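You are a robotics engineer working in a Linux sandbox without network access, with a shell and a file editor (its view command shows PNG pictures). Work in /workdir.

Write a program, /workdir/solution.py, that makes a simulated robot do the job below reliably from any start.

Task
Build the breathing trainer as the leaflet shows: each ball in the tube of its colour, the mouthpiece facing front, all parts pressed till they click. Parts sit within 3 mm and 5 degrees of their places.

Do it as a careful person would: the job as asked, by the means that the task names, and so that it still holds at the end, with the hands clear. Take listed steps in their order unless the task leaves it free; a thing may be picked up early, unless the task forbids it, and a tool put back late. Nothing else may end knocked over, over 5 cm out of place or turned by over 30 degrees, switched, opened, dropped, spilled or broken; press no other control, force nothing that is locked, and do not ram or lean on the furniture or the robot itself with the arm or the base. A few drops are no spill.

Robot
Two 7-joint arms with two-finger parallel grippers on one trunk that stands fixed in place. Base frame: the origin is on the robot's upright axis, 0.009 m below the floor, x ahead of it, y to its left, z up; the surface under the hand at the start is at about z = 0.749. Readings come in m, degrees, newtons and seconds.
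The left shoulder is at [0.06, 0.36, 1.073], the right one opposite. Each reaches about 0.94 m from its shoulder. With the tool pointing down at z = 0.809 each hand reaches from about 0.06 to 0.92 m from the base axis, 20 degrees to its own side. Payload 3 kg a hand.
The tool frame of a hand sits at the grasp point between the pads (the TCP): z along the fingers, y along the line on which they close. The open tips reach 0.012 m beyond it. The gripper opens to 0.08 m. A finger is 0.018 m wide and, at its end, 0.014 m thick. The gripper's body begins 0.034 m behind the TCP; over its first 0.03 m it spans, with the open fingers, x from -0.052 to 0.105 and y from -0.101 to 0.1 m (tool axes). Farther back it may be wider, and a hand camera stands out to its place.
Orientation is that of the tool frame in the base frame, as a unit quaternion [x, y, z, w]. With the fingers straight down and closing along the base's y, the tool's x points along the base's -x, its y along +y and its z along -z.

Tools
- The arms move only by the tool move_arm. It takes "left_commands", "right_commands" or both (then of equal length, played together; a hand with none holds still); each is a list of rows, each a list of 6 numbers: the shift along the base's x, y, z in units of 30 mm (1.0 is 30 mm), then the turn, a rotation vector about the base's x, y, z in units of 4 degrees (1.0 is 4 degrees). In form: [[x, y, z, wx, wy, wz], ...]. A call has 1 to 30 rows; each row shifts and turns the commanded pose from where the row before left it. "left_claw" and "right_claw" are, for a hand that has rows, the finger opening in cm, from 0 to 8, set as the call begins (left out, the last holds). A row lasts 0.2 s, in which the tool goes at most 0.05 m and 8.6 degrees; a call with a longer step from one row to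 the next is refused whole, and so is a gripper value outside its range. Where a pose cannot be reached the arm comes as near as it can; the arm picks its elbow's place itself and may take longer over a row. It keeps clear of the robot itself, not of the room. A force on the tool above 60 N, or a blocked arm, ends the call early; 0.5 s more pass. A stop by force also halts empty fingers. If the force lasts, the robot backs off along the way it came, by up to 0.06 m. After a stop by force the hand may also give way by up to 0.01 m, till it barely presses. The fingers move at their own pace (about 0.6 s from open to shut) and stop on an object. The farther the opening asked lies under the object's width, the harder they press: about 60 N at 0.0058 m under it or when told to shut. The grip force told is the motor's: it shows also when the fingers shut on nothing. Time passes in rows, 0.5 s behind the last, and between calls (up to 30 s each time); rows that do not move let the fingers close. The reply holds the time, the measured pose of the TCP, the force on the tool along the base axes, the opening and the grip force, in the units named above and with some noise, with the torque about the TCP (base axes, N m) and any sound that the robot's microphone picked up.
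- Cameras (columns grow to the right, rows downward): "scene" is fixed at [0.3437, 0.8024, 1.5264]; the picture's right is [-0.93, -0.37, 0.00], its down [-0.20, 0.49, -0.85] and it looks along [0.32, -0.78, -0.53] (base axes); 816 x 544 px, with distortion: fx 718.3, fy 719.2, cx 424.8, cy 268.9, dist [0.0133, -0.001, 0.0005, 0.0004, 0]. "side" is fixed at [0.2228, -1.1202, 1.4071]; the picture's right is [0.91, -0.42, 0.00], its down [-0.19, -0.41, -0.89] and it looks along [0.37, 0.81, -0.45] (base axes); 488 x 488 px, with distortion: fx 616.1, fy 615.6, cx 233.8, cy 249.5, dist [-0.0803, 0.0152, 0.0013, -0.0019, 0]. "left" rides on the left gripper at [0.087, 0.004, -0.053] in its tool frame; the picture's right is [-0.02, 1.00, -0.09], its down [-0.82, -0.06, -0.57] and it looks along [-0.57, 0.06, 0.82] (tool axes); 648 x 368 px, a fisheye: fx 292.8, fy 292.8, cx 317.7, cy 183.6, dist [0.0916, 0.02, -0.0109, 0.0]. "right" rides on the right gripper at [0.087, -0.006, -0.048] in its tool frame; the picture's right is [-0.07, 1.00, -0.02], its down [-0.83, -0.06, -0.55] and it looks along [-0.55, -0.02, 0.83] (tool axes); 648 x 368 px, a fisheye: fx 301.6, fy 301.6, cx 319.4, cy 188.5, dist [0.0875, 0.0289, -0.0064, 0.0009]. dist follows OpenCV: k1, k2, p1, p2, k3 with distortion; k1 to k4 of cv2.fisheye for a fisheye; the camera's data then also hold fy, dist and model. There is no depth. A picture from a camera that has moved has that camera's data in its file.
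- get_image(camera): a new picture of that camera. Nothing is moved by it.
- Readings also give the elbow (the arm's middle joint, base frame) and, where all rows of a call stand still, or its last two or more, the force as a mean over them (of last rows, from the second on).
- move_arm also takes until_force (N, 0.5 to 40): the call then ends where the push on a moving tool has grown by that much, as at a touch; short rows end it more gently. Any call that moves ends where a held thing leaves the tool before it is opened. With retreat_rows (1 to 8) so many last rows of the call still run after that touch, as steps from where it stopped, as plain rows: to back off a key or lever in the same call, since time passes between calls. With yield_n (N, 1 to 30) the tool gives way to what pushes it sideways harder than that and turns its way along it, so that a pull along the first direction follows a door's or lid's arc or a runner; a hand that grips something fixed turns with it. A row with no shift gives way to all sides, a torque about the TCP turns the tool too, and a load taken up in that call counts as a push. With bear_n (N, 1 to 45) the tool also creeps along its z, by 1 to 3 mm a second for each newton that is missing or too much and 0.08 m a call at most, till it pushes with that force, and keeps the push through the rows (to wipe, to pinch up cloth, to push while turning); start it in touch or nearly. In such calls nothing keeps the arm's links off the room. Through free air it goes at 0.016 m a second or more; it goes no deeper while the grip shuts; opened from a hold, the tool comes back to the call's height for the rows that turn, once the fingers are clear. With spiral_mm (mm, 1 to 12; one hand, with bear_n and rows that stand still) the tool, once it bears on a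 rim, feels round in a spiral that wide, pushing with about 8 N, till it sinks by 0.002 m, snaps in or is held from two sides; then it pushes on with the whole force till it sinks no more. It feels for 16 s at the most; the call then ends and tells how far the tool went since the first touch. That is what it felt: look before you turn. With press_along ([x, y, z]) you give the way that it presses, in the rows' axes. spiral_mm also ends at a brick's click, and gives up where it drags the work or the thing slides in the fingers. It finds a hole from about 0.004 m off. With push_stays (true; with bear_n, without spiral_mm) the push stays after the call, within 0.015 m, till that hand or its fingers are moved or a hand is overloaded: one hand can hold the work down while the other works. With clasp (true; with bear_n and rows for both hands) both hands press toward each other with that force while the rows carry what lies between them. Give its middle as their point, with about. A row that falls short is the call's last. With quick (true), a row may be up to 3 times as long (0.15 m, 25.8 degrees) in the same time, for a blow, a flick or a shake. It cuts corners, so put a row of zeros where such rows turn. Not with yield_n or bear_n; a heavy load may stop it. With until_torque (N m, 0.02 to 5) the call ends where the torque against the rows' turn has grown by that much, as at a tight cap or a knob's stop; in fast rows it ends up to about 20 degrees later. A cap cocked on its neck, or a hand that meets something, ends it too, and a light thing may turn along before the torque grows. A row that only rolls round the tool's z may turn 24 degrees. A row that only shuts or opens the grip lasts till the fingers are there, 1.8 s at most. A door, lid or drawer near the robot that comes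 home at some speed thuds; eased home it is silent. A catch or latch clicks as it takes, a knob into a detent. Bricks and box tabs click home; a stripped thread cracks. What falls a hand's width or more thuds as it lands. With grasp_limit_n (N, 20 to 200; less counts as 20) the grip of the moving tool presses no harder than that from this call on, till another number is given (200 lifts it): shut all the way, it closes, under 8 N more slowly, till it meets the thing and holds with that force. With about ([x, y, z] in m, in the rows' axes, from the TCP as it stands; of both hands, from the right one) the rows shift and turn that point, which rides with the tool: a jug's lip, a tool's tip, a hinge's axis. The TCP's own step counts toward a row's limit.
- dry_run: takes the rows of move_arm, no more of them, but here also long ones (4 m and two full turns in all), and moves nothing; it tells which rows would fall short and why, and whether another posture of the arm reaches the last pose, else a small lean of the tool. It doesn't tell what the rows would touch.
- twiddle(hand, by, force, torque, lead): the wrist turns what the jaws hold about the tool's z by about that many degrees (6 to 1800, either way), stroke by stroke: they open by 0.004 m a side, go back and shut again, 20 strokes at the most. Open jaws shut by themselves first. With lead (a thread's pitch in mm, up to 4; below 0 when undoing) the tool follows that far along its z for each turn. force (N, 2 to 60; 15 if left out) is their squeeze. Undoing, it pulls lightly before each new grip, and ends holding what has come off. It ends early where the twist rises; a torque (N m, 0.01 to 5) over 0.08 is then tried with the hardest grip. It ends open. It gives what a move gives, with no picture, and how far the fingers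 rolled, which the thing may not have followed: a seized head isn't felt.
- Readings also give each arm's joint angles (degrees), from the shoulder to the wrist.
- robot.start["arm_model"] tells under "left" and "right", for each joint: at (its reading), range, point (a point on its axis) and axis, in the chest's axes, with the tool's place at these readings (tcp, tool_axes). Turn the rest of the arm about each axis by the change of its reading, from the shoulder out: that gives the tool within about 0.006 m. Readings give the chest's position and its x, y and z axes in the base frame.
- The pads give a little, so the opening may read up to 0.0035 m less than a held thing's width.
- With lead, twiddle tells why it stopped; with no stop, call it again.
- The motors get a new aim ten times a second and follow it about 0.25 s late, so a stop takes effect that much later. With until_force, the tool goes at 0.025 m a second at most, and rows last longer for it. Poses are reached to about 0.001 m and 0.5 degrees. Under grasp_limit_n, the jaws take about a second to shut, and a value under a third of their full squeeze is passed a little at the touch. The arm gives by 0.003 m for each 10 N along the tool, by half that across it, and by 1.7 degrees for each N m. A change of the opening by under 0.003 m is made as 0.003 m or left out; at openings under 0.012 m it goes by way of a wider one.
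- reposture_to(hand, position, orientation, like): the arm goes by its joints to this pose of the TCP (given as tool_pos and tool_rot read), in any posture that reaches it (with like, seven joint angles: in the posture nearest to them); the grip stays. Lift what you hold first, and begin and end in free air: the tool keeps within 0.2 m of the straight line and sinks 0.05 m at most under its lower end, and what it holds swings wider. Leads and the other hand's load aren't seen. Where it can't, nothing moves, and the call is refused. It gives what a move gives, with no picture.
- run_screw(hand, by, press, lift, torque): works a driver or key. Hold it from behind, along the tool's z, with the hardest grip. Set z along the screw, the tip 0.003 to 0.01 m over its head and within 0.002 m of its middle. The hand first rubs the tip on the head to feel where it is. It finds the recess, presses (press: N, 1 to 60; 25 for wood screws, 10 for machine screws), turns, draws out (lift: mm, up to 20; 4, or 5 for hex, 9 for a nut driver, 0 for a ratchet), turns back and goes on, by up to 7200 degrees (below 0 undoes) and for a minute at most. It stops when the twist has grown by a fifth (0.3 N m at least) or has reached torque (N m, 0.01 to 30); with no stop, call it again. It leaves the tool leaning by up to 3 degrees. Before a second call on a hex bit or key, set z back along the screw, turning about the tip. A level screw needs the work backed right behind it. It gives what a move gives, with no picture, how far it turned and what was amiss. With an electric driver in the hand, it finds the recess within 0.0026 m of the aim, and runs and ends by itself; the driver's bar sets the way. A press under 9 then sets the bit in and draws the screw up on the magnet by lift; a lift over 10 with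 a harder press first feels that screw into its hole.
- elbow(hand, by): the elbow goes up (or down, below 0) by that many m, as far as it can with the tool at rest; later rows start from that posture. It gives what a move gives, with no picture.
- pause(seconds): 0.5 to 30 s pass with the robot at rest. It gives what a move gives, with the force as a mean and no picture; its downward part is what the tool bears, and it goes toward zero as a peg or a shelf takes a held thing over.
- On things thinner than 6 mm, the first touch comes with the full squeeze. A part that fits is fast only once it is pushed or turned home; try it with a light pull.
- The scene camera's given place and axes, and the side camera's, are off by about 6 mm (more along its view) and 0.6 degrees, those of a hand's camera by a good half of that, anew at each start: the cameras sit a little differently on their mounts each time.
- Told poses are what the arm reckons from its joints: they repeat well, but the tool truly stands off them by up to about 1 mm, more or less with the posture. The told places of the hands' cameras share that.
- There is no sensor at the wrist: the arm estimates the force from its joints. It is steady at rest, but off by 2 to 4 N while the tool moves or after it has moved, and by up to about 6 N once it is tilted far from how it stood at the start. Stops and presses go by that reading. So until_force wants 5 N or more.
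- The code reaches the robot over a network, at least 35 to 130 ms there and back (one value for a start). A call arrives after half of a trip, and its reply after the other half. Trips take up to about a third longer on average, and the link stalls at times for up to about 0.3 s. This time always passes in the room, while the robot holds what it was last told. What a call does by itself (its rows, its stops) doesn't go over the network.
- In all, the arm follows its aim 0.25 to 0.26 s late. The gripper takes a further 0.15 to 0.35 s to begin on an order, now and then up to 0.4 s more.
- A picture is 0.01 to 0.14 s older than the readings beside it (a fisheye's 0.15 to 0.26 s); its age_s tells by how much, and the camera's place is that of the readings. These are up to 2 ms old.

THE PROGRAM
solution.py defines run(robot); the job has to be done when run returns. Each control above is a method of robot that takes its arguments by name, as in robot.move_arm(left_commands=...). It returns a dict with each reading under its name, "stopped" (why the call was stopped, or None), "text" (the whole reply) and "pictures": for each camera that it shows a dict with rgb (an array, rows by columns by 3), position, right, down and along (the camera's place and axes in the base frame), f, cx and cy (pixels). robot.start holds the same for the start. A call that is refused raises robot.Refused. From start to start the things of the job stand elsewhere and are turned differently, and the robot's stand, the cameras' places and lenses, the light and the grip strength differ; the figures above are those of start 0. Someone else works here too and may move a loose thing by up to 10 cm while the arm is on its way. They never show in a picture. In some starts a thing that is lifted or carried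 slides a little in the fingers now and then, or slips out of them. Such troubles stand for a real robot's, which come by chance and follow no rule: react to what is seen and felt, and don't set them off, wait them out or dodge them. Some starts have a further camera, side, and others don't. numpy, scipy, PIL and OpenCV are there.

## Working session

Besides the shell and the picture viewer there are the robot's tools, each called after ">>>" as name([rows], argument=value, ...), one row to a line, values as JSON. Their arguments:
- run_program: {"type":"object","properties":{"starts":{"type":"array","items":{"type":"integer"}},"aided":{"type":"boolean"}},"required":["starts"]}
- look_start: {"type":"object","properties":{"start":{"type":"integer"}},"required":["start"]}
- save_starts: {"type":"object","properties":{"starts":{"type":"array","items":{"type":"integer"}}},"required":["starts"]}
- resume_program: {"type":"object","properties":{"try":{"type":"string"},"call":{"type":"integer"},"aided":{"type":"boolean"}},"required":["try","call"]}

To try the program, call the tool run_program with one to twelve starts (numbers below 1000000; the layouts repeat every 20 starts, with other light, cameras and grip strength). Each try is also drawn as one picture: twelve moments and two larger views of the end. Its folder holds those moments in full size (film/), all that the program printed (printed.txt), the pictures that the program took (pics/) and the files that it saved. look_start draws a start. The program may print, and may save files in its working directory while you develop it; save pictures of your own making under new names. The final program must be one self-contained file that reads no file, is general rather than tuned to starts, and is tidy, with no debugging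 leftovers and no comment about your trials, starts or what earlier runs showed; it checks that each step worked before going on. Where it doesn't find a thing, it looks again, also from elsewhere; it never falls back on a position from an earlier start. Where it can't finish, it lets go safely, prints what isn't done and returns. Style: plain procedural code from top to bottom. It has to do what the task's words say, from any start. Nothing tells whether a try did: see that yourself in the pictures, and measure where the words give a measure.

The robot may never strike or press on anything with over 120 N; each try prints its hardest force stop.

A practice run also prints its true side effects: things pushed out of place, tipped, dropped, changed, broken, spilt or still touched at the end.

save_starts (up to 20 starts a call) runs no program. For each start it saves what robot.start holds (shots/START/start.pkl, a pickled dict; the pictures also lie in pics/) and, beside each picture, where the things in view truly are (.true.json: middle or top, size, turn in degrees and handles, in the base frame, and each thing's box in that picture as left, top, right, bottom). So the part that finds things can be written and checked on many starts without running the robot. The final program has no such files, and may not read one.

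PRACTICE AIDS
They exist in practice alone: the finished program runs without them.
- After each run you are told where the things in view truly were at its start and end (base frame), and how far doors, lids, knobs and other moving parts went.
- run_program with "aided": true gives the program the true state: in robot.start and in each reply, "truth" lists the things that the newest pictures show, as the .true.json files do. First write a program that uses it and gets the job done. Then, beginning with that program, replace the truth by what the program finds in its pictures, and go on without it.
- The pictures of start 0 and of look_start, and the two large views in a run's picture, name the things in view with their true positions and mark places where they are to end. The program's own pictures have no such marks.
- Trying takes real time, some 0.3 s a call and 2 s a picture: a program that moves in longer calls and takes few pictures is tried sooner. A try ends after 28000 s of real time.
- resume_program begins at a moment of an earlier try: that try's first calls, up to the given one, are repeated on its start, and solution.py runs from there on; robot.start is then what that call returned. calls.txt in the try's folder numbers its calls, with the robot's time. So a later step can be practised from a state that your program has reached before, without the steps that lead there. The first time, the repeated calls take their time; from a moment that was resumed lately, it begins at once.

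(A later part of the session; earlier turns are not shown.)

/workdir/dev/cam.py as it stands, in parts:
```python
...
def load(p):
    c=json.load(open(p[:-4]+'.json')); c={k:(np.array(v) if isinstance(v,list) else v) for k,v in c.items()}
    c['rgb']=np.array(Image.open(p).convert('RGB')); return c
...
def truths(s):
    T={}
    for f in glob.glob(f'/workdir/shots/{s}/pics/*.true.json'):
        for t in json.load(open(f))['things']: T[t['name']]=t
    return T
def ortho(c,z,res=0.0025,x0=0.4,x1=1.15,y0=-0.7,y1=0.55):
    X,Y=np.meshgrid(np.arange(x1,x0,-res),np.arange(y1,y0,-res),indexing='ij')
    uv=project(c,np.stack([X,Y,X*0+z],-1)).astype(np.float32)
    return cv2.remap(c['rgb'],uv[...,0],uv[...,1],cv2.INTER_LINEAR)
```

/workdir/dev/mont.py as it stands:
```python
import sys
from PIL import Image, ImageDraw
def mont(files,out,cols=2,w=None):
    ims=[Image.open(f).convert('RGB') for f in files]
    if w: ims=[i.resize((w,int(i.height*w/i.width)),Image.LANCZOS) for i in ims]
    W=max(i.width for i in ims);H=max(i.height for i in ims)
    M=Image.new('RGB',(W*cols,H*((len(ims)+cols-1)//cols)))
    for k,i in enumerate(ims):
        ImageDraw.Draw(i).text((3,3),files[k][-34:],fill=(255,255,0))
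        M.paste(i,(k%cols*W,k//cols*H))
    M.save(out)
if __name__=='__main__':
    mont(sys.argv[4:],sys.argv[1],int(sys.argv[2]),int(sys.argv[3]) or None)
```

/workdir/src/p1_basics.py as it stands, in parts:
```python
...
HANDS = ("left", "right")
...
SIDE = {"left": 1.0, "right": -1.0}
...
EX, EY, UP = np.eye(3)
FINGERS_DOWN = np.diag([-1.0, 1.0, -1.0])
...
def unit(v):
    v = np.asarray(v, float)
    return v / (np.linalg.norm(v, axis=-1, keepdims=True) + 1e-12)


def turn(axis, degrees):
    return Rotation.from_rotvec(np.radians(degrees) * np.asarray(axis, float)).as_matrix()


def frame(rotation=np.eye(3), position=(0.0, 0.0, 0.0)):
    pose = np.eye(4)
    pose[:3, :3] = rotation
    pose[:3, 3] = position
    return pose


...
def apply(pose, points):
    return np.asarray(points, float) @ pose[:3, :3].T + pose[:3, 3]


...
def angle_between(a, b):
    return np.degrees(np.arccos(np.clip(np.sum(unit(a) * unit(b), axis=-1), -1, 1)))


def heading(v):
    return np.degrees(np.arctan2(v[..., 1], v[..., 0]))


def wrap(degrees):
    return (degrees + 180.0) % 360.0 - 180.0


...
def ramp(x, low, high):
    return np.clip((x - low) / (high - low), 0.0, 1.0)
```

View /workdir/v/a.png

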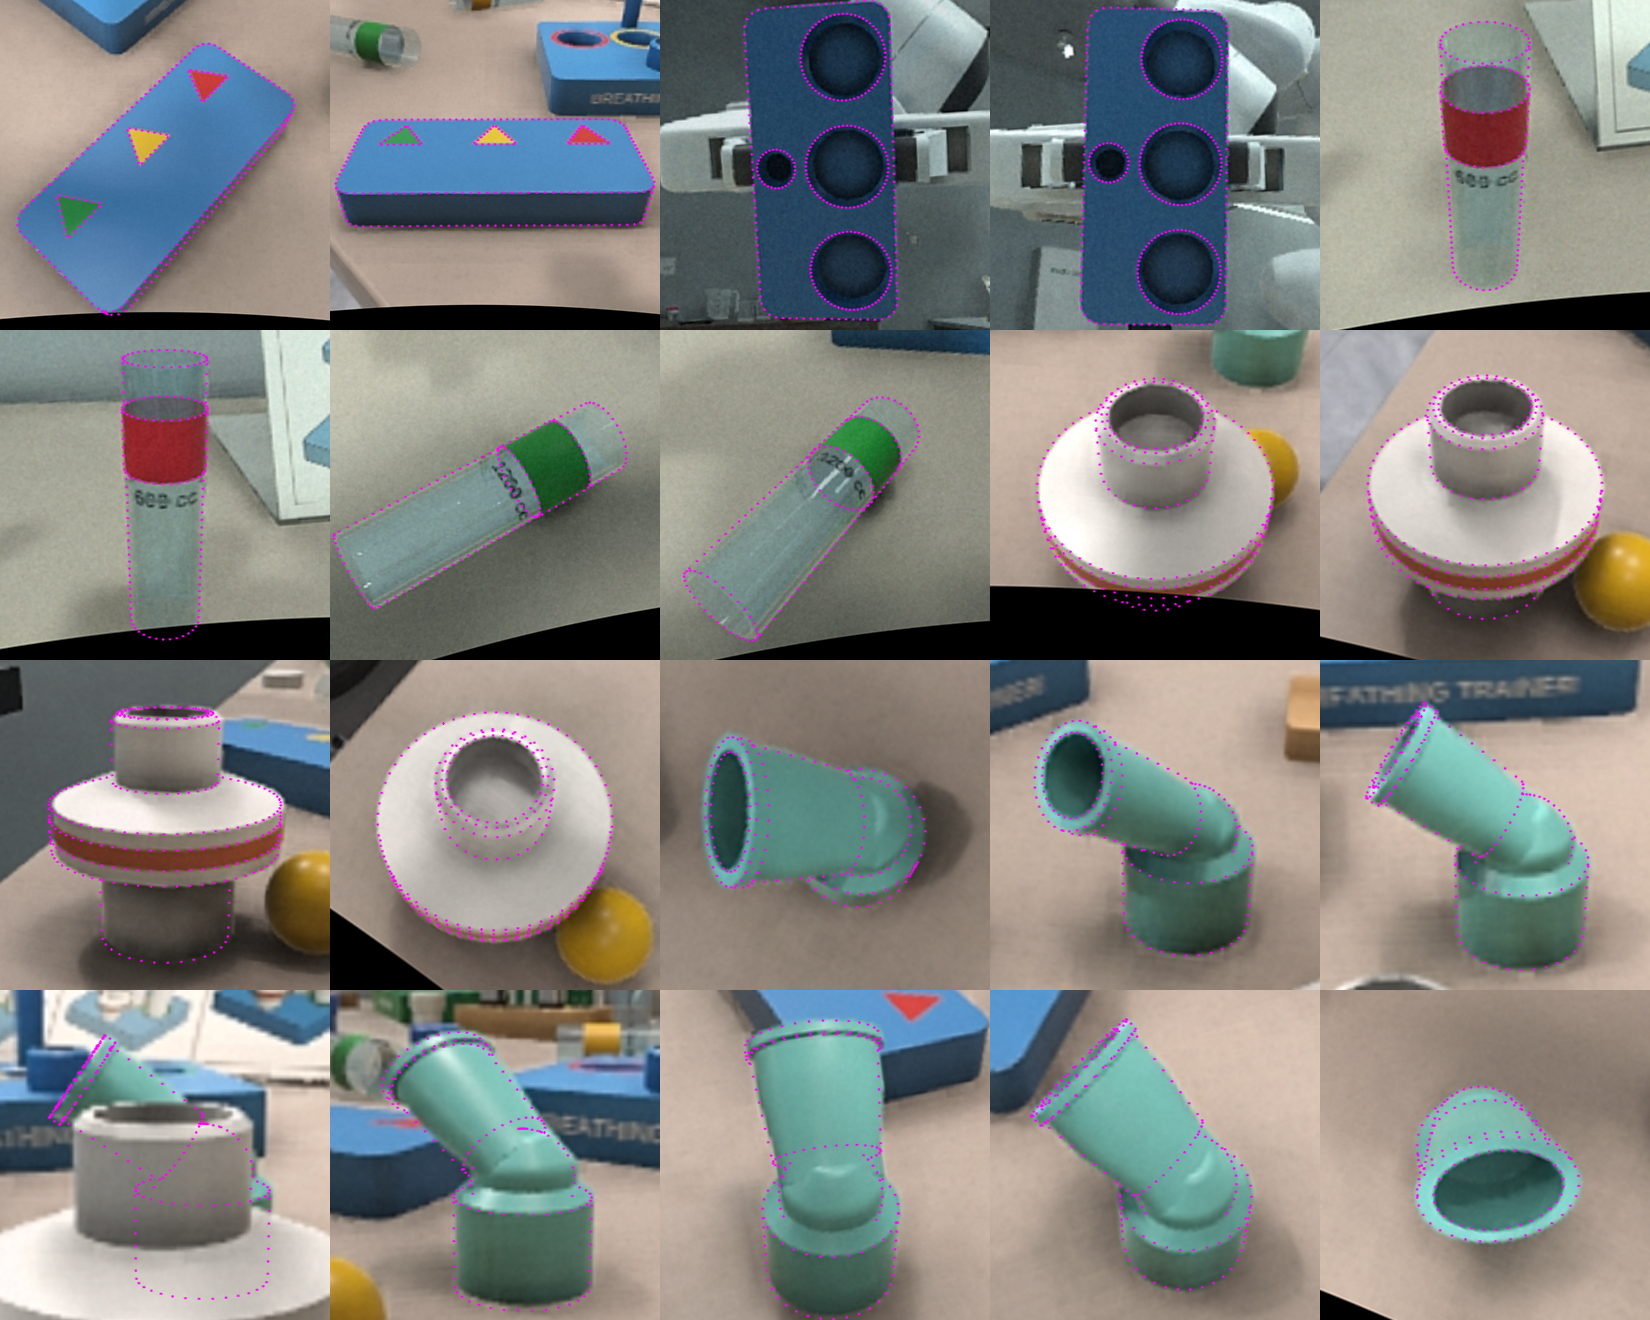

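```bash
cd /workdir
cat > src/p4_arms.py <<'E'


# ---------------------------------------------------------------- arm kinematics

def read_arm(start, hand):
    arm = {key: np.array(value, float) for key, value in start["arm_model"][hand].items()}
    chest = frame(np.array(start["chest axes"]).T, start["chest position"])
    arm["point"] = apply(chest, arm["point"])
    arm["axis"] = unit(arm["axis"] @ chest[:3, :3].T)
    arm["tool"] = chest @ frame(arm["tool_axes"].T, arm["tcp"])
    arm["low"], arm["high"] = arm["range"][:, 0] + 4.0, arm["range"][:, 1] - 4.0
    arm["low"][3] = 32.0  # the elbow is stretched here
    return arm


def forward(arm, joints):
    """Tool poses, joint axes and joint points for rows of joint angles."""
    rotation, offset = np.tile(np.eye(3), (len(joints), 1, 1)), np.zeros((len(joints), 3))
    axes, points = [], []
    for axis, point, angle in zip(arm["axis"], arm["point"], np.radians(joints - arm["at"]).T):
        axes.append(rotation @ axis)
        points.append(rotation @ point + offset)
        cross, angle = np.cross(np.eye(3), axis), angle[:, None, None]
        rotation = rotation @ (np.eye(3) + np.sin(angle) * cross + (1 - np.cos(angle)) * (cross @ cross))
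        offset = points[-1] - rotation @ point
    moved = np.tile(np.eye(4), (len(joints), 1, 1))
    moved[:, :3, :3], moved[:, :3, 3] = rotation, offset
    return moved @ arm["tool"], np.stack(axes, 1), np.stack(points, 1)


def lean_and_yaw(tools):
    """Splits tool orientations into a lean (a level rotation vector) and a turn about the vertical."""
    fingers = tools[..., :3, 2]
    lean = unit(np.cross(-UP, fingers)) * angle_between(-UP, fingers)[..., None]
    upright = Rotation.from_rotvec(-lean, degrees=True).as_matrix() @ tools[..., :3, :3]
    return lean, heading(-upright[..., :3, 0])


def tool_rotation(yaw, pitch=0.0):
    """Fingers down and the camera looking toward yaw; pitch swings the fingers that way."""
    return turn(UP, yaw) @ turn(EY, -pitch) @ FINGERS_DOWN


def wrist_heading(arm, tools):
    return heading(tools[..., :3, 3] - 0.21 * tools[..., :3, 2] - arm["point"][0])


def inverse(job, hand, tools):
    """Elbow-up joint angles for tool poses, and each posture's strain (inf where out of reach)."""
    arm, tools = job["arms"][hand], np.reshape(tools, (-1, 4, 4))
    joints, strain = np.tile([0.0, 30, 0, 95, 0, 55, 0], (len(tools), 1)), np.full(len(tools), np.inf)
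    near = np.linalg.norm(tools[:, :3, 3] - 0.21 * tools[:, :3, 2] - arm["point"][0], axis=1) < 0.81
    if not near.any():
        return joints, strain
    goal, q = tools[near], joints[near]
    bearing = wrist_heading(arm, goal)
    q[:, 0] = -SIDE[hand] * bearing
    q[:, 6] = wrap(SIDE[hand] * (lean_and_yaw(goal)[1] - bearing) + 45) - 45
    for k in range(36):
        q = np.clip(q, arm["low"], arm["high"])
        now, axes, points = forward(arm, q)
        twist = Rotation.from_matrix(goal[:, :3, :3] @ now[:, :3, :3].transpose(0, 2, 1)).as_rotvec()
        error = np.hstack([goal[:, :3, 3] - now[:, :3, 3], 0.3 * twist])
        columns = np.concatenate([np.cross(axes, now[:, None, :3, 3] - points), 0.3 * axes], 2)
        pull = (columns @ error[..., None])[..., 0]
        free = ~(((q <= arm["low"]) & (pull < 0)) | ((q >= arm["high"]) & (pull > 0)))
        columns = columns * free[..., None]
        rows = columns.transpose(0, 2, 1)
        relax = -np.radians(q) * [0, 0, 0.3, 0, 0.1, 0, 0] * (k < 20)
        wanted = error[..., None] - rows @ relax[..., None]
        step = relax + (columns @ np.linalg.solve(rows @ columns + 2e-4 * np.eye(6), wanted))[..., 0]
        q = q + np.degrees(step / np.maximum(1, np.abs(step).max(1, keepdims=True) / 0.35))
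    room = np.minimum(q - arm["low"], arm["high"] - q)
    effort = (ramp(room, 25, 0) ** 2).sum(1) + ramp(np.abs(q[:, 4]), 60, 150) + ramp(np.abs(q[:, 2]), 40, 90)
    reached = (np.linalg.norm(error, axis=1) < 0.0008) & (points[:, 3, 2] > arm["point"][0, 2] - 0.09)
    joints[near], strain[near] = q, np.where(reached, effort, np.inf)
    return joints, strain


def between(job, hand, a, b, joints_a, joints_b):
    """Poses from a to b, turning the way round that the last joint allows."""
    (lean_a, yaw_a), (lean_b, yaw_b) = lean_and_yaw(a), lean_and_yaw(b)
    arm = job["arms"][hand]
    expected = wrist_heading(arm, b) - wrist_heading(arm, a) + SIDE[hand] * (joints_b[6] - joints_a[6])
    spin = expected + wrap(yaw_b - yaw_a - expected)
    way = b[:3, 3] - a[:3, 3]
    count = int(max(np.linalg.norm(way) / 0.02, (abs(spin) + np.linalg.norm(lean_b - lean_a)) / 7)) + 1
    return [frame(turn(lean_a + t * (lean_b - lean_a), 1) @ tool_rotation(yaw_a + t * spin), a[:3, 3] + t * way)
            for t in np.arange(1, count + 1) / count]


# ---------------------------------------------------------------- robot calls

def call(job, control, **arguments):
    reply = getattr(job["robot"], control)(**arguments)
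    job["reading"] = reply
    job["clicks"] += "click" in reply["text"].lower()
    return reply


def tool_pose(job, hand):
    reading = job["reading"]
    return frame(Rotation.from_quat(reading[hand + "_tool_rot"]).as_matrix(), reading[hand + "_tool_pos"])


def joint_angles(job, hand):
    return np.array(job["reading"][hand + "_joint angles"])


def opening(job, hand):
    return job["reading"][hand + "_grip_width"]


def force(job, hand):
    return np.array(job["reading"][hand + "_ft_force"])


def rows_along(start, path, pace):
    rows = []
    for goal in path:
        way = goal[:3, 3] - start[:3, 3]
        twist = Rotation.from_matrix(goal[:3, :3] @ start[:3, :3].T).as_rotvec(degrees=True)
        count = int(max(np.linalg.norm(way) / pace, np.linalg.norm(twist) / 8.0)) + 1
        rows += [(np.append(way / 0.03, twist / 4.0) / count).tolist()] * count
        start = goal
    return rows


def move(job, hand, path, pace=0.03, **options):
    """Moves the tool through poses. Tells whether it got through without a stop."""
    rows = rows_along(tool_pose(job, hand), path, pace)
    for first in range(0, len(rows), 30):
        if call(job, "move_arm", **{hand + "_commands": rows[first:first + 30]}, **options)["stopped"]:
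            return False
    return True


def in_reach(job, hand, path):
    """Asks the arm whether it can follow a path from its present posture."""
    path = [path[k] for k in np.unique(np.linspace(0, len(path) - 1, 30).round().astype(int))]
    rows = []
    for a, b in zip([tool_pose(job, hand)] + path, path):
        twist = Rotation.from_matrix(b[:3, :3] @ a[:3, :3].T).as_rotvec(degrees=True)
        rows.append(np.append((b[:3, 3] - a[:3, 3]) / 0.03, twist / 4.0).tolist())
    return "fall short" not in job["robot"].dry_run(**{hand + "_commands": rows})["text"]


def set_fingers(job, hand, width, **options):
    centimetres = float(np.clip(100 * width, 0.0, 8.0))
    call(job, "move_arm", **{hand + "_commands": [[0.0] * 6], hand + "_claw": centimetres}, **options)
E
cat src/p1_basics.py src/p4_arms.py > solution.py; cat >> solution.py <<'E'
import pickle,time
def run(robot):
    job=dict(robot=robot,reading=robot.start,clicks=0,arms={h:read_arm(robot.start,h) for h in HANDS}); LOG=[]; TR={}
    def go(h,T):
        q,s=inverse(job,h,T); path=between(job,h,tool_pose(job,h),T,joint_angles(job,h),q[0])
        ok=in_reach(job,h,path); move(job,h,path); e=np.linalg.norm(tool_pose(job,h)[:3,3]-T[:3,3])
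        if e>0.003 or not ok: print(h,T[:3,3].round(2),ok,s.round(2),round(e,4),q[0].round(),joint_angles(job,h))
    def snap(h,tag):
        call(job,'pause',seconds=0.8); r=robot.get_image(camera=h)
        for t in r['truth']: TR[t['name']+str(t['centre'] if 'post' in t['name'] else '')]=t
        LOG.append((tag,h,r['pictures'][h],{k:v for k,v in job['reading'].items() if k!='truth'}))
    park=lambda h:frame(tool_rotation(0),[0.40,0.45*SIDE[h],1.02])
    for h in HANDS: go(h,park(h))
    for c in robot.start['pictures']:
        if c not in HANDS: snap(c,'fixed')
    B=np.array([t for t in robot.start['truth']+list(TR.values()) if t['name']=='trainer base'][0]['centre'])-[0,0,.03]
    for h in HANDS:
        for x,y,z,yaw,pitch in [(.58,.44,1.02,0,-10),(.58,.32,1.02,0,-10),(.58,.2,1.02,0,-10),(.58,.08,1.02,0,-10),(.58,-.04,1.02,0,-10),(.69,.02,1.0,0,-5),(.71,.14,1.0,0,-8),(.72,.26,1.0,0,-10),(.72,.38,1.0,0,-10)]:
            go(h,frame(tool_rotation(yaw,pitch),[x,y*SIDE[h],z])); snap(h,'survey')
        for yaw in np.array([50,0,-50,-100,-150])*SIDE[h]:
            C=[];cost=[]
            for pitch in(-20,-10,0,10,20,30):
              for a in(-30,0,30):
                for b in (22,32,42):
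                  for z in(.95,1.0):
                    R=tool_rotation(yaw,pitch); d=R@turn(EY,-b)@turn(EX,a)@UP; cam=R@[.087,0,-.05]
                    if d[2]>-.5: continue
                    L=(B[2]-z-cam[2])/d[2]; C.append(frame(R,B-d*L-cam)); cost.append(L*10+abs(a)/100+abs(b-32)/100)
            c=np.array(cost)+2*inverse(job,h,np.array(C))[1]
            if np.isfinite(c.min()): go(h,C[c.argmin()]); snap(h,'cal')
        go(h,park(h))
    pickle.dump((LOG,TR,{k:v for k,v in robot.start.items() if k!='pictures'}),open('log.pkl','wb'))
E
cat > dev/t1.py <<'E'
exec(open('/workdir/solution.py').read())
st=pickle.load(open('shots/11/start.pkl','rb')); job=dict(arms={h:read_arm(st,h) for h in HANDS})
for h,q,p,yaw,pitch in [('right',[16.1, 37.8, 3.6, 82.1, -2.6, 60.6, 20.6],[0.741,-0.127,0.946],0,0),('right',[-71.5, 67.0, 67.2, 119.0, -24.1, 41.7, -86.6],[.63,-.318,.846],90,45),('left',[23.5, 33.3, -10.3, 91.7, 81.8, 102.6, -126.8],[.601,-.011,1.075],-120,85),('right',[-51.4, 57.2, 69.8, 110.1, -55.3, 69.8, -137.1],[.627,-.265,.862],180,10)]:
    print(forward(job['arms'][h],np.array([q]))[0][0,:3,3].round(4),p,[a.round(1) for a in inverse(job,h,frame(tool_rotation(yaw,pitch),p))])
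t=time.time()
for pitch in(-20,0,15,25,35,45,55):
    r=np.arange(.4,.95,.002); s=inverse(job,'left',np.array([frame(tool_rotation(0,pitch),[.06+x,.36,.755]) for x in r]))[1]; ok=np.isfinite(s); print(pitch,r[ok].min(),r[ok].max(),ok.sum()*.002)
print(time.time()-t)
E
python3 dev/t1.py
```

```text
[ 0.7408 -0.1276  0.9449] [0.741, -0.127, 0.946] [array([[18.9, 37.5,  0. , 82.5,  0. , 60. , 18.9]]), array([0.])]
[ 0.6298 -0.3183  0.8454] [0.63, -0.318, 0.846] [array([[ -15.2,   29.8,    9.4,  116.2,   52. ,   54.5, -135.8]]), array([0.])]
[ 0.6024 -0.0115  1.0727] [0.601, -0.011, 1.075] [array([[   7.1,   32.9,   10.8,   92.4,   73.2,   95.2, -125.4]]), array([0.1])]
[ 0.6264 -0.2654  0.8625] [0.627, -0.265, 0.862] [array([[   8.8,   26. ,    0.4,  113.8,    1.8,   50.1, -172.2]]), array([0.])]
-20 0.4 0.7240000000000003 0.326
0 0.4 0.7980000000000004 0.4
15 0.4 0.8440000000000004 0.446
25 0.4620000000000001 0.8660000000000004 0.406
35 0.5880000000000002 0.8820000000000005 0.296
45 0.7000000000000003 0.8880000000000005 0.19
55 0.7860000000000004 0.8820000000000005 0.098
0.4897947311401367
```

>>> run_program(starts=[0,1,2,3], aided=true)

```text
start 0: the program ran to its end; ended at 126 s after 124 calls; force stops 0; side effects: none; picture: runs/006_start0/film.png
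truly, at the start (base frame, m): trainer base middle [0.822, -0.112, 0.81], turned -15.0 degrees; red ball middle [0.84, -0.305, 0.77], turned 162.0 degrees; yellow ball middle [0.859, -0.341, 0.77], turned 35.0 degrees; green ball middle [0.878, -0.376, 0.77], turned -7.0 degrees; red banded tube middle [0.649, -0.004, 0.804], turned -111.0 degrees; yellow banded tube middle [0.853, 0.072, 0.764], turned 91.0 degrees; green banded tube middle [0.684, 0.056, 0.764], turned -23.0 degrees; trainer top middle [0.613, -0.362, 0.759], turned -80.0 degrees; breath filter middle [0.637, -0.202, 0.774], turned 93.0 degrees; mouthpiece middle [0.74, -0.346, 0.763], turned -98.0 degrees; white dust cap middle [0.641, 0.257, 0.758], turned -70.0 degrees; blue dust cap middle [0.712, 0.224, 0.758], turned -44.0 degrees; burn gel box middle [0.614, -0.625, 0.764], turned -89.0 degrees; grooved post middle [0.793, 0.274, 0.833], turned -82.0 degrees; grooved post middle [0.784, 0.34, 0.833], turned -82.0 degrees; cold pack box middle [0.771, -0.614, 0.778], turned -40.0 degrees
truly, at the end (base frame, m): trainer base middle [0.822, -0.112, 0.81], turned -15.0 degrees; red ball middle [0.84, -0.305, 0.77], turned 162.0 degrees; yellow ball middle [0.859, -0.341, 0.77], turned 35.0 degrees; green ball middle [0.878, -0.376, 0.77], turned -7.0 degrees; red banded tube middle [0.649, -0.004, 0.804], turned -111.0 degrees; yellow banded tube middle [0.853, 0.072, 0.764], turned 91.0 degrees; green banded tube middle [0.684, 0.056, 0.764], turned -23.0 degrees; trainer top middle [0.613, -0.362, 0.759], turned -80.0 degrees; breath filter middle [0.637, -0.202, 0.774], turned 93.0 degrees; mouthpiece middle [0.74, -0.346, 0.763], turned -98.0 degrees; burn gel box middle [0.614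, -0.625, 0.764], turned -89.0 degrees; blue eye cup middle [0.681, 0.407, 0.771], turned -71.0 degrees; top sign middle [0.681, 0.572, 0.771], turned -88.0 degrees; white dust cap middle [0.641, 0.257, 0.758], turned -70.0 degrees; grooved post middle [0.784, 0.34, 0.833], turned -82.0 degrees; white eye cup middle [0.769, 0.44, 0.771], turned -66.0 degrees
truly, parts that move: brown carton left bottom flap turns from 90 (shut) to 0 (open) degrees: 0 at the start, 0 to 0 on the way, 0 at the end

start 1: the program ran to its end; ended at 138 s after 126 calls; force stops 0; side effects: none; picture: runs/006_start1/film.png
truly, at the start (base frame, m): trainer base middle [0.593, 0.231, 0.809], turned 8.0 degrees; red ball middle [0.709, -0.132, 0.759], turned 155.0 degrees; yellow ball middle [0.793, 0.019, 0.769], turned -90.0 degrees; green ball middle [0.779, -0.021, 0.771], turned 127.0 degrees; red banded tube middle [0.715, 0.218, 0.803], turned -64.0 degrees; yellow banded tube middle [0.808, 0.267, 0.763], turned -142.0 degrees; green banded tube middle [0.787, 0.169, 0.803], turned -50.0 degrees; trainer top middle [0.704, 0.018, 0.757], turned 102.0 degrees; breath filter middle [0.774, -0.288, 0.773], turned 166.0 degrees; mouthpiece middle [0.736, -0.227, 0.761], turned 8.0 degrees; white dust cap middle [0.538, 0.393, 0.756], turned -75.0 degrees; ball holder middle [0.793, -0.024, 0.754], turned -90.0 degrees; grooved post middle [0.66, 0.53, 0.84], turned -92.0 degrees; blue dust cap middle [0.651, 0.427, 0.756], turned -109.0 degrees; blue eye cup middle [0.594, 0.54, 0.768], turned -41.0 degrees; grooved post middle [0.663, 0.603, 0.84], turned -92.0 degrees
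truly, at the end (base frame, m): trainer base middle [0.593, 0.231, 0.809], turned 8.0 degrees; red ball middle [0.709, -0.132, 0.759], turned 155.0 degrees; yellow ball middle [0.793, 0.019, 0.769], turned -90.0 degrees; green ball middle [0.779, -0.021, 0.771], turned 127.0 degrees; red banded tube middle [0.715, 0.218, 0.803], turned -64.0 degrees; yellow banded tube middle [0.808, 0.267, 0.763], turned -142.0 degrees; green banded tube middle [0.787, 0.169, 0.803], turned -50.0 degrees; trainer top middle [0.704, 0.018, 0.757], turned 102.0 degrees; breath filter middle [0.774, -0.288, 0.773], turned 166.0 degrees; mouthpiece middle [0.736, -0.227, 0.761], turned 8.0 degrees; white dust cap middle [0.538, 0.393, 0.756], turned -75.0 degrees; grooved post middle [0.66, 0.53, 0.84], turned -92.0 degrees; blue eye cup middle [0.594, 0.54, 0.768], turned -41.0 degrees; white eye cup middle [0.583, 0.603, 0.768], turned -75.0 degrees; grooved post middle [0.663, 0.603, 0.84], turned -92.0 degrees; blue dust cap middle [0.651, 0.427, 0.756], turned -109.0 degrees

start 2: the program crashed; ended at 10 s after 8 calls; force stops 0; side effects: none; picture: runs/006_start2/film.png
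truly, at the start (base frame, m): 
truly, at the end (base frame, m): 
Traceback (most recent call last):
  File "solution.py", line 239, in run
    B=np.array([t for t in robot.start['truth']+list(TR.values()) if t['name']=='trainer base'][0]['centre'])-[0,0,.03]
               ~~~~~~~~~~~~~~~~~~~~~~~~~~~~~~~~~~~~~~~~~~~~~~~~~~~~~~~~~~~~~~~~~~~~~~~~~~~~~~~~^^^
IndexError: list index out of range

start 3: the program ran to its end; ended at 137 s after 124 calls; force stops 0; side effects: none; picture: runs/006_start3/film.png
truly, at the start (base frame, m): trainer base middle [0.821, -0.06, 0.799], turned -10.0 degrees; red ball middle [0.729, -0.257, 0.751], turned 142.0 degrees; yellow ball middle [0.804, -0.199, 0.761], turned 41.0 degrees; green ball middle [0.831, -0.231, 0.761], turned -140.0 degrees; red banded tube middle [0.607, 0.243, 0.755], turned -4.0 degrees; yellow banded tube middle [0.8, 0.086, 0.794], turned -108.0 degrees; green banded tube middle [0.624, 0.094, 0.755], turned 62.0 degrees; trainer top middle [0.608, -0.095, 0.75], turned 117.0 degrees; breath filter middle [0.648, -0.224, 0.765], turned 18.0 degrees; mouthpiece middle [0.826, -0.391, 0.767], turned -47.0 degrees; burn gel box middle [0.601, -0.459, 0.756], turned -56.0 degrees; white dust cap middle [0.574, 0.352, 0.748], turned -69.0 degrees; ball holder middle [0.831, -0.231, 0.746], turned -51.0 degrees; cold pack box middle [0.71, -0.553, 0.759], turned -85.0 degrees; blue eye cup middle [0.574, 0.44, 0.76], turned -146.0 degrees; blue dust cap middle [0.691, 0.375, 0.748], turned -70.0 degrees
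truly, at the end (base frame, m): trainer base middle [0.821, -0.06, 0.799], turned -10.0 degrees; red ball middle [0.729, -0.257, 0.751], turned 142.0 degrees; yellow ball middle [0.804, -0.199, 0.761], turned 41.0 degrees; green ball middle [0.831, -0.231, 0.761], turned -140.0 degrees; red banded tube middle [0.607, 0.243, 0.755], turned -4.0 degrees; yellow banded tube middle [0.8, 0.086, 0.794], turned -108.0 degrees; green banded tube middle [0.624, 0.094, 0.755], turned 62.0 degrees; trainer top middle [0.608, -0.095, 0.75], turned 117.0 degrees; breath filter middle [0.648, -0.224, 0.765], turned 18.0 degrees; mouthpiece middle [0.826, -0.391, 0.767], turned -47.0 degrees; blue eye cup middle [0.574, 0.44, 0.76], turned -146.0 degrees; burn gel box middle [0.601, -0.459, 0.756], turned -56.0 degrees; white dust cap middle [0.574, 0.352, 0.748], turned -69.0 degrees; white eye cup middle [0.624, 0.485, 0.76], turned -88.0 degrees; grooved post middle [0.745, 0.463, 0.825], turned -124.0 degrees; blue dust cap middle [0.691, 0.375, 0.748], turned -70.0 degrees
```

```bash
cd /workdir; ls runs; du -sh runs/*; df -h . | tail -1
```

```text
002_start11
003_start11
004_start11
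005_start11
006_start0
006_start1
006_start2
006_start3
26M	runs/002_start11
39M	runs/003_start11
34M	runs/004_start11
56M	runs/005_start11
38M	runs/006_start0
37M	runs/006_start1
7.4M	runs/006_start2
39M	runs/006_start3
/dev/vda        252G  1.7G   80G   3% /
```

```bash
cd /workdir; cat > dev/t1.py <<'E'
from cam import *
import collections
D=collections.defaultdict(list); tabs=[]
for s in range(20):
    T=truths(s)
    if not T: continue
    d=pickle.load(open(f'shots/{s}/start.pkl','rb')); z=T['trainer base']['foot_top_z'][0]
    for n,c in d['pictures'].items():
        if n not in('left','right'): continue
        o=ortho(c,z,0.005,0.6,0.88,-0.4,0.3).reshape(-1,3); o=o[o.sum(1)>0]
        if len(o)<500: continue
        tab=np.median(o,0); tabs.append((s,n,tab))
        im=(c['rgb']/tab*[0.68,0.63,0.56]).astype(np.float32); hsv=cv2.cvtColor(im,cv2.COLOR_RGB2HSV)
        for t in json.load(open(f'shots/{s}/pics/000_{n}.true.json'))['things']:
            if 'box' not in t: continue
            l,u,r,b=t['box']
            if l<0 or u<0 or r>647 or b>290: continue
            p=hsv[u:b,l:r].reshape(-1,3)
            k=p[:,1]>=np.percentile(p[:,1],92 if ('tube' in t['name'] or 'filter' in t['name']) else 65)
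            if 'holder' in t['name']: k=(p[:,1]>.3)&(p[:,1]<.7)
            h=np.degrees(np.angle(np.exp(1j*np.radians(p[k,0])).mean())); hh=(p[k,0]-h+180)%360-180
            D[t['name']].append([(h+np.median(hh)+60)%360-60,*np.median(p[k,1:],0)])
for k,v in D.items():
    q=np.percentile(v,[0,10,50,90,100],axis=0); print(k[:18].ljust(18),len(v),q[:,0].round(),q[:,1].round(2),q[:,2].round(2))
print([(s,n[0],t.astype(int).tolist()) for s,n,t in tabs])
E
python3 dev/t1.py; python3 dev/mont.py v/a.png 2 0 runs/006_start3/pics/*_left.png 2>/dev/null; python3 dev/mont.py v/a.png 3 540 $(ls runs/006_start3/pics/*_left.png | sed -n '2p;4p;6p;8p;10p;11p;12p;13p;14p')
```

```text
red ball           31 [-5. -3.  3.  8. 12.] [0.66 0.7  0.76 0.8  0.87] [0.49 0.53 0.59 0.73 0.8 ]
yellow ball        31 [40. 42. 44. 48. 49.] [0.71 0.78 0.84 0.89 0.92] [0.55 0.61 0.68 0.79 0.87]
red banded tube    30 [ -4.  -0.   4.  10. 213.] [0.59 0.64 0.71 0.75 0.79] [0.32 0.37 0.52 0.67 0.73]
yellow banded tube 25 [ 6. 38. 45. 47. 49.] [0.18 0.68 0.77 0.84 0.88] [0.35 0.42 0.72 0.86 0.91]
green banded tube  23 [  5. 119. 135. 192. 210.] [0.44 0.51 0.57 0.65 0.73] [0.29 0.32 0.48 0.59 0.84]
trainer top        28 [199. 202. 207. 212. 213.] [0.38 0.52 0.62 0.67 0.7 ] [0.56 0.6  0.72 0.83 0.94]
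breath filter      27 [ 16.  20.  27.  36. 222.] [0.19 0.24 0.32 0.38 0.53] [0.3  0.34 0.41 0.51 0.54]
mouthpiece         26 [ 42. 160. 169. 178. 183.] [0.32 0.33 0.37 0.42 0.46] [0.33 0.41 0.56 0.66 0.69]
burn gel box       11 [17. 18. 25. 33. 34.] [0.23 0.27 0.38 0.44 0.51] [0.5  0.52 0.63 0.68 0.72]
trainer base       20 [203. 204. 206. 211. 214.] [0.56 0.62 0.66 0.69 0.75] [0.58 0.62 0.7  0.79 0.81]
green ball         30 [ 77. 113. 126. 133. 135.] [0.52 0.55 0.61 0.65 0.68] [0.28 0.37 0.46 0.54 0.6 ]
white dust cap     17 [30. 37. 40. 41. 43.] [0.17 0.17 0.19 0.21 0.24] [0.53 0.55 0.58 0.63 0.67]
blue dust cap      24 [214. 216. 220. 223. 223.] [0.62 0.65 0.69 0.74 0.75] [0.58 0.63 0.72 0.81 0.89]
grooved post       11 [31. 31. 36. 39. 39.] [0.28 0.31 0.46 0.49 0.51] [0.4  0.4  0.43 0.5  0.51]
ball holder        18 [27. 28. 34. 36. 40.] [0.44 0.44 0.47 0.49 0.5 ] [0.46 0.55 0.65 0.71 0.81]
blue eye cup       16 [218. 218. 220. 223. 224.] [0.58 0.76 0.82 0.86 0.88] [0.18 0.24 0.3  0.32 0.42]
cold pack box      2 [214. 215. 218. 221. 222.] [0.27 0.29 0.35 0.41 0.42] [0.53 0.54 0.6  0.66 0.68]
white eye cup      6 [38. 38. 41. 41. 42.] [0.18 0.19 0.2  0.21 0.21] [0.45 0.47 0.54 0.57 0.58]
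brown carton left  1 [33. 33. 33. 33. 33.] [0.52 0.52 0.52 0.52 0.52] [0.66 0.66 0.66 0.66 0.66]
brown carton front 1 [33. 33. 33. 33. 33.] [0.52 0.52 0.52 0.52 0.52] [0.66 0.66 0.66 0.66 0.66]
foil blanket box   1 [37. 37. 37. 37. 37.] [0.21 0.21 0.21 0.21 0.21] [0.62 0.62 0.62 0.62 0.62]
picture plate      1 [107. 107. 107. 107. 107.] [0.46 0.46 0.46 0.46 0.46] [0.21 0.21 0.21 0.21 0.21]
[(0, 'r', [160, 157, 155]), (0, 'l', [146, 146, 144]), (1, 'r', [129, 128, 108]), (1, 'l', [121, 110, 97]), (3, 'r', [172, 169, 169]), (3, 'l', [184, 191, 171]), (4, 'r', [204, 200, 187]), (4, 'l', [200, 175, 167]), (5, 'r', [157, 158, 131]), (5, 'l', [163, 156, 130]), (6, 'r', [175, 180, 179]), (6, 'l', [221, 203, 190]), (7, 'r', [149, 142, 136]), (7, 'l', [146, 140, 135]), (8, 'r', [237, 200, 186]), (8, 'l', [209, 197, 168]), (9, 'r', [176, 175, 179]), (9, 'l', [220, 206, 185]), (10, 'r', [172, 171, 148]), (10, 'l', [167, 169, 144]), (11, 'r', [186, 168, 160]), (11, 'l', [160, 160, 149]), (12, 'r', [250, 248, 213]), (12, 'l', [200, 204, 177]), (13, 'r', [149, 141, 121]), (13, 'l', [105, 102, 89]), (14, 'r', [151, 137, 129]), (14, 'l', [143, 134, 130]), (15, 'r', [198, 179, 174]), (15, 'l', [212, 192, 185]), (16, 'r', [132, 128, 116]), (16, 'l', [151, 143, 153]), (17, 'r', [192, 181, 145]), (17, 'l', [185, 182, 150]), (18, 'r', [117, 114, 106]), (18, 'l', [131, 131, 119]), (19, 'r', [163, 169, 138]), (19, 'l', [155, 152, 140])]
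```

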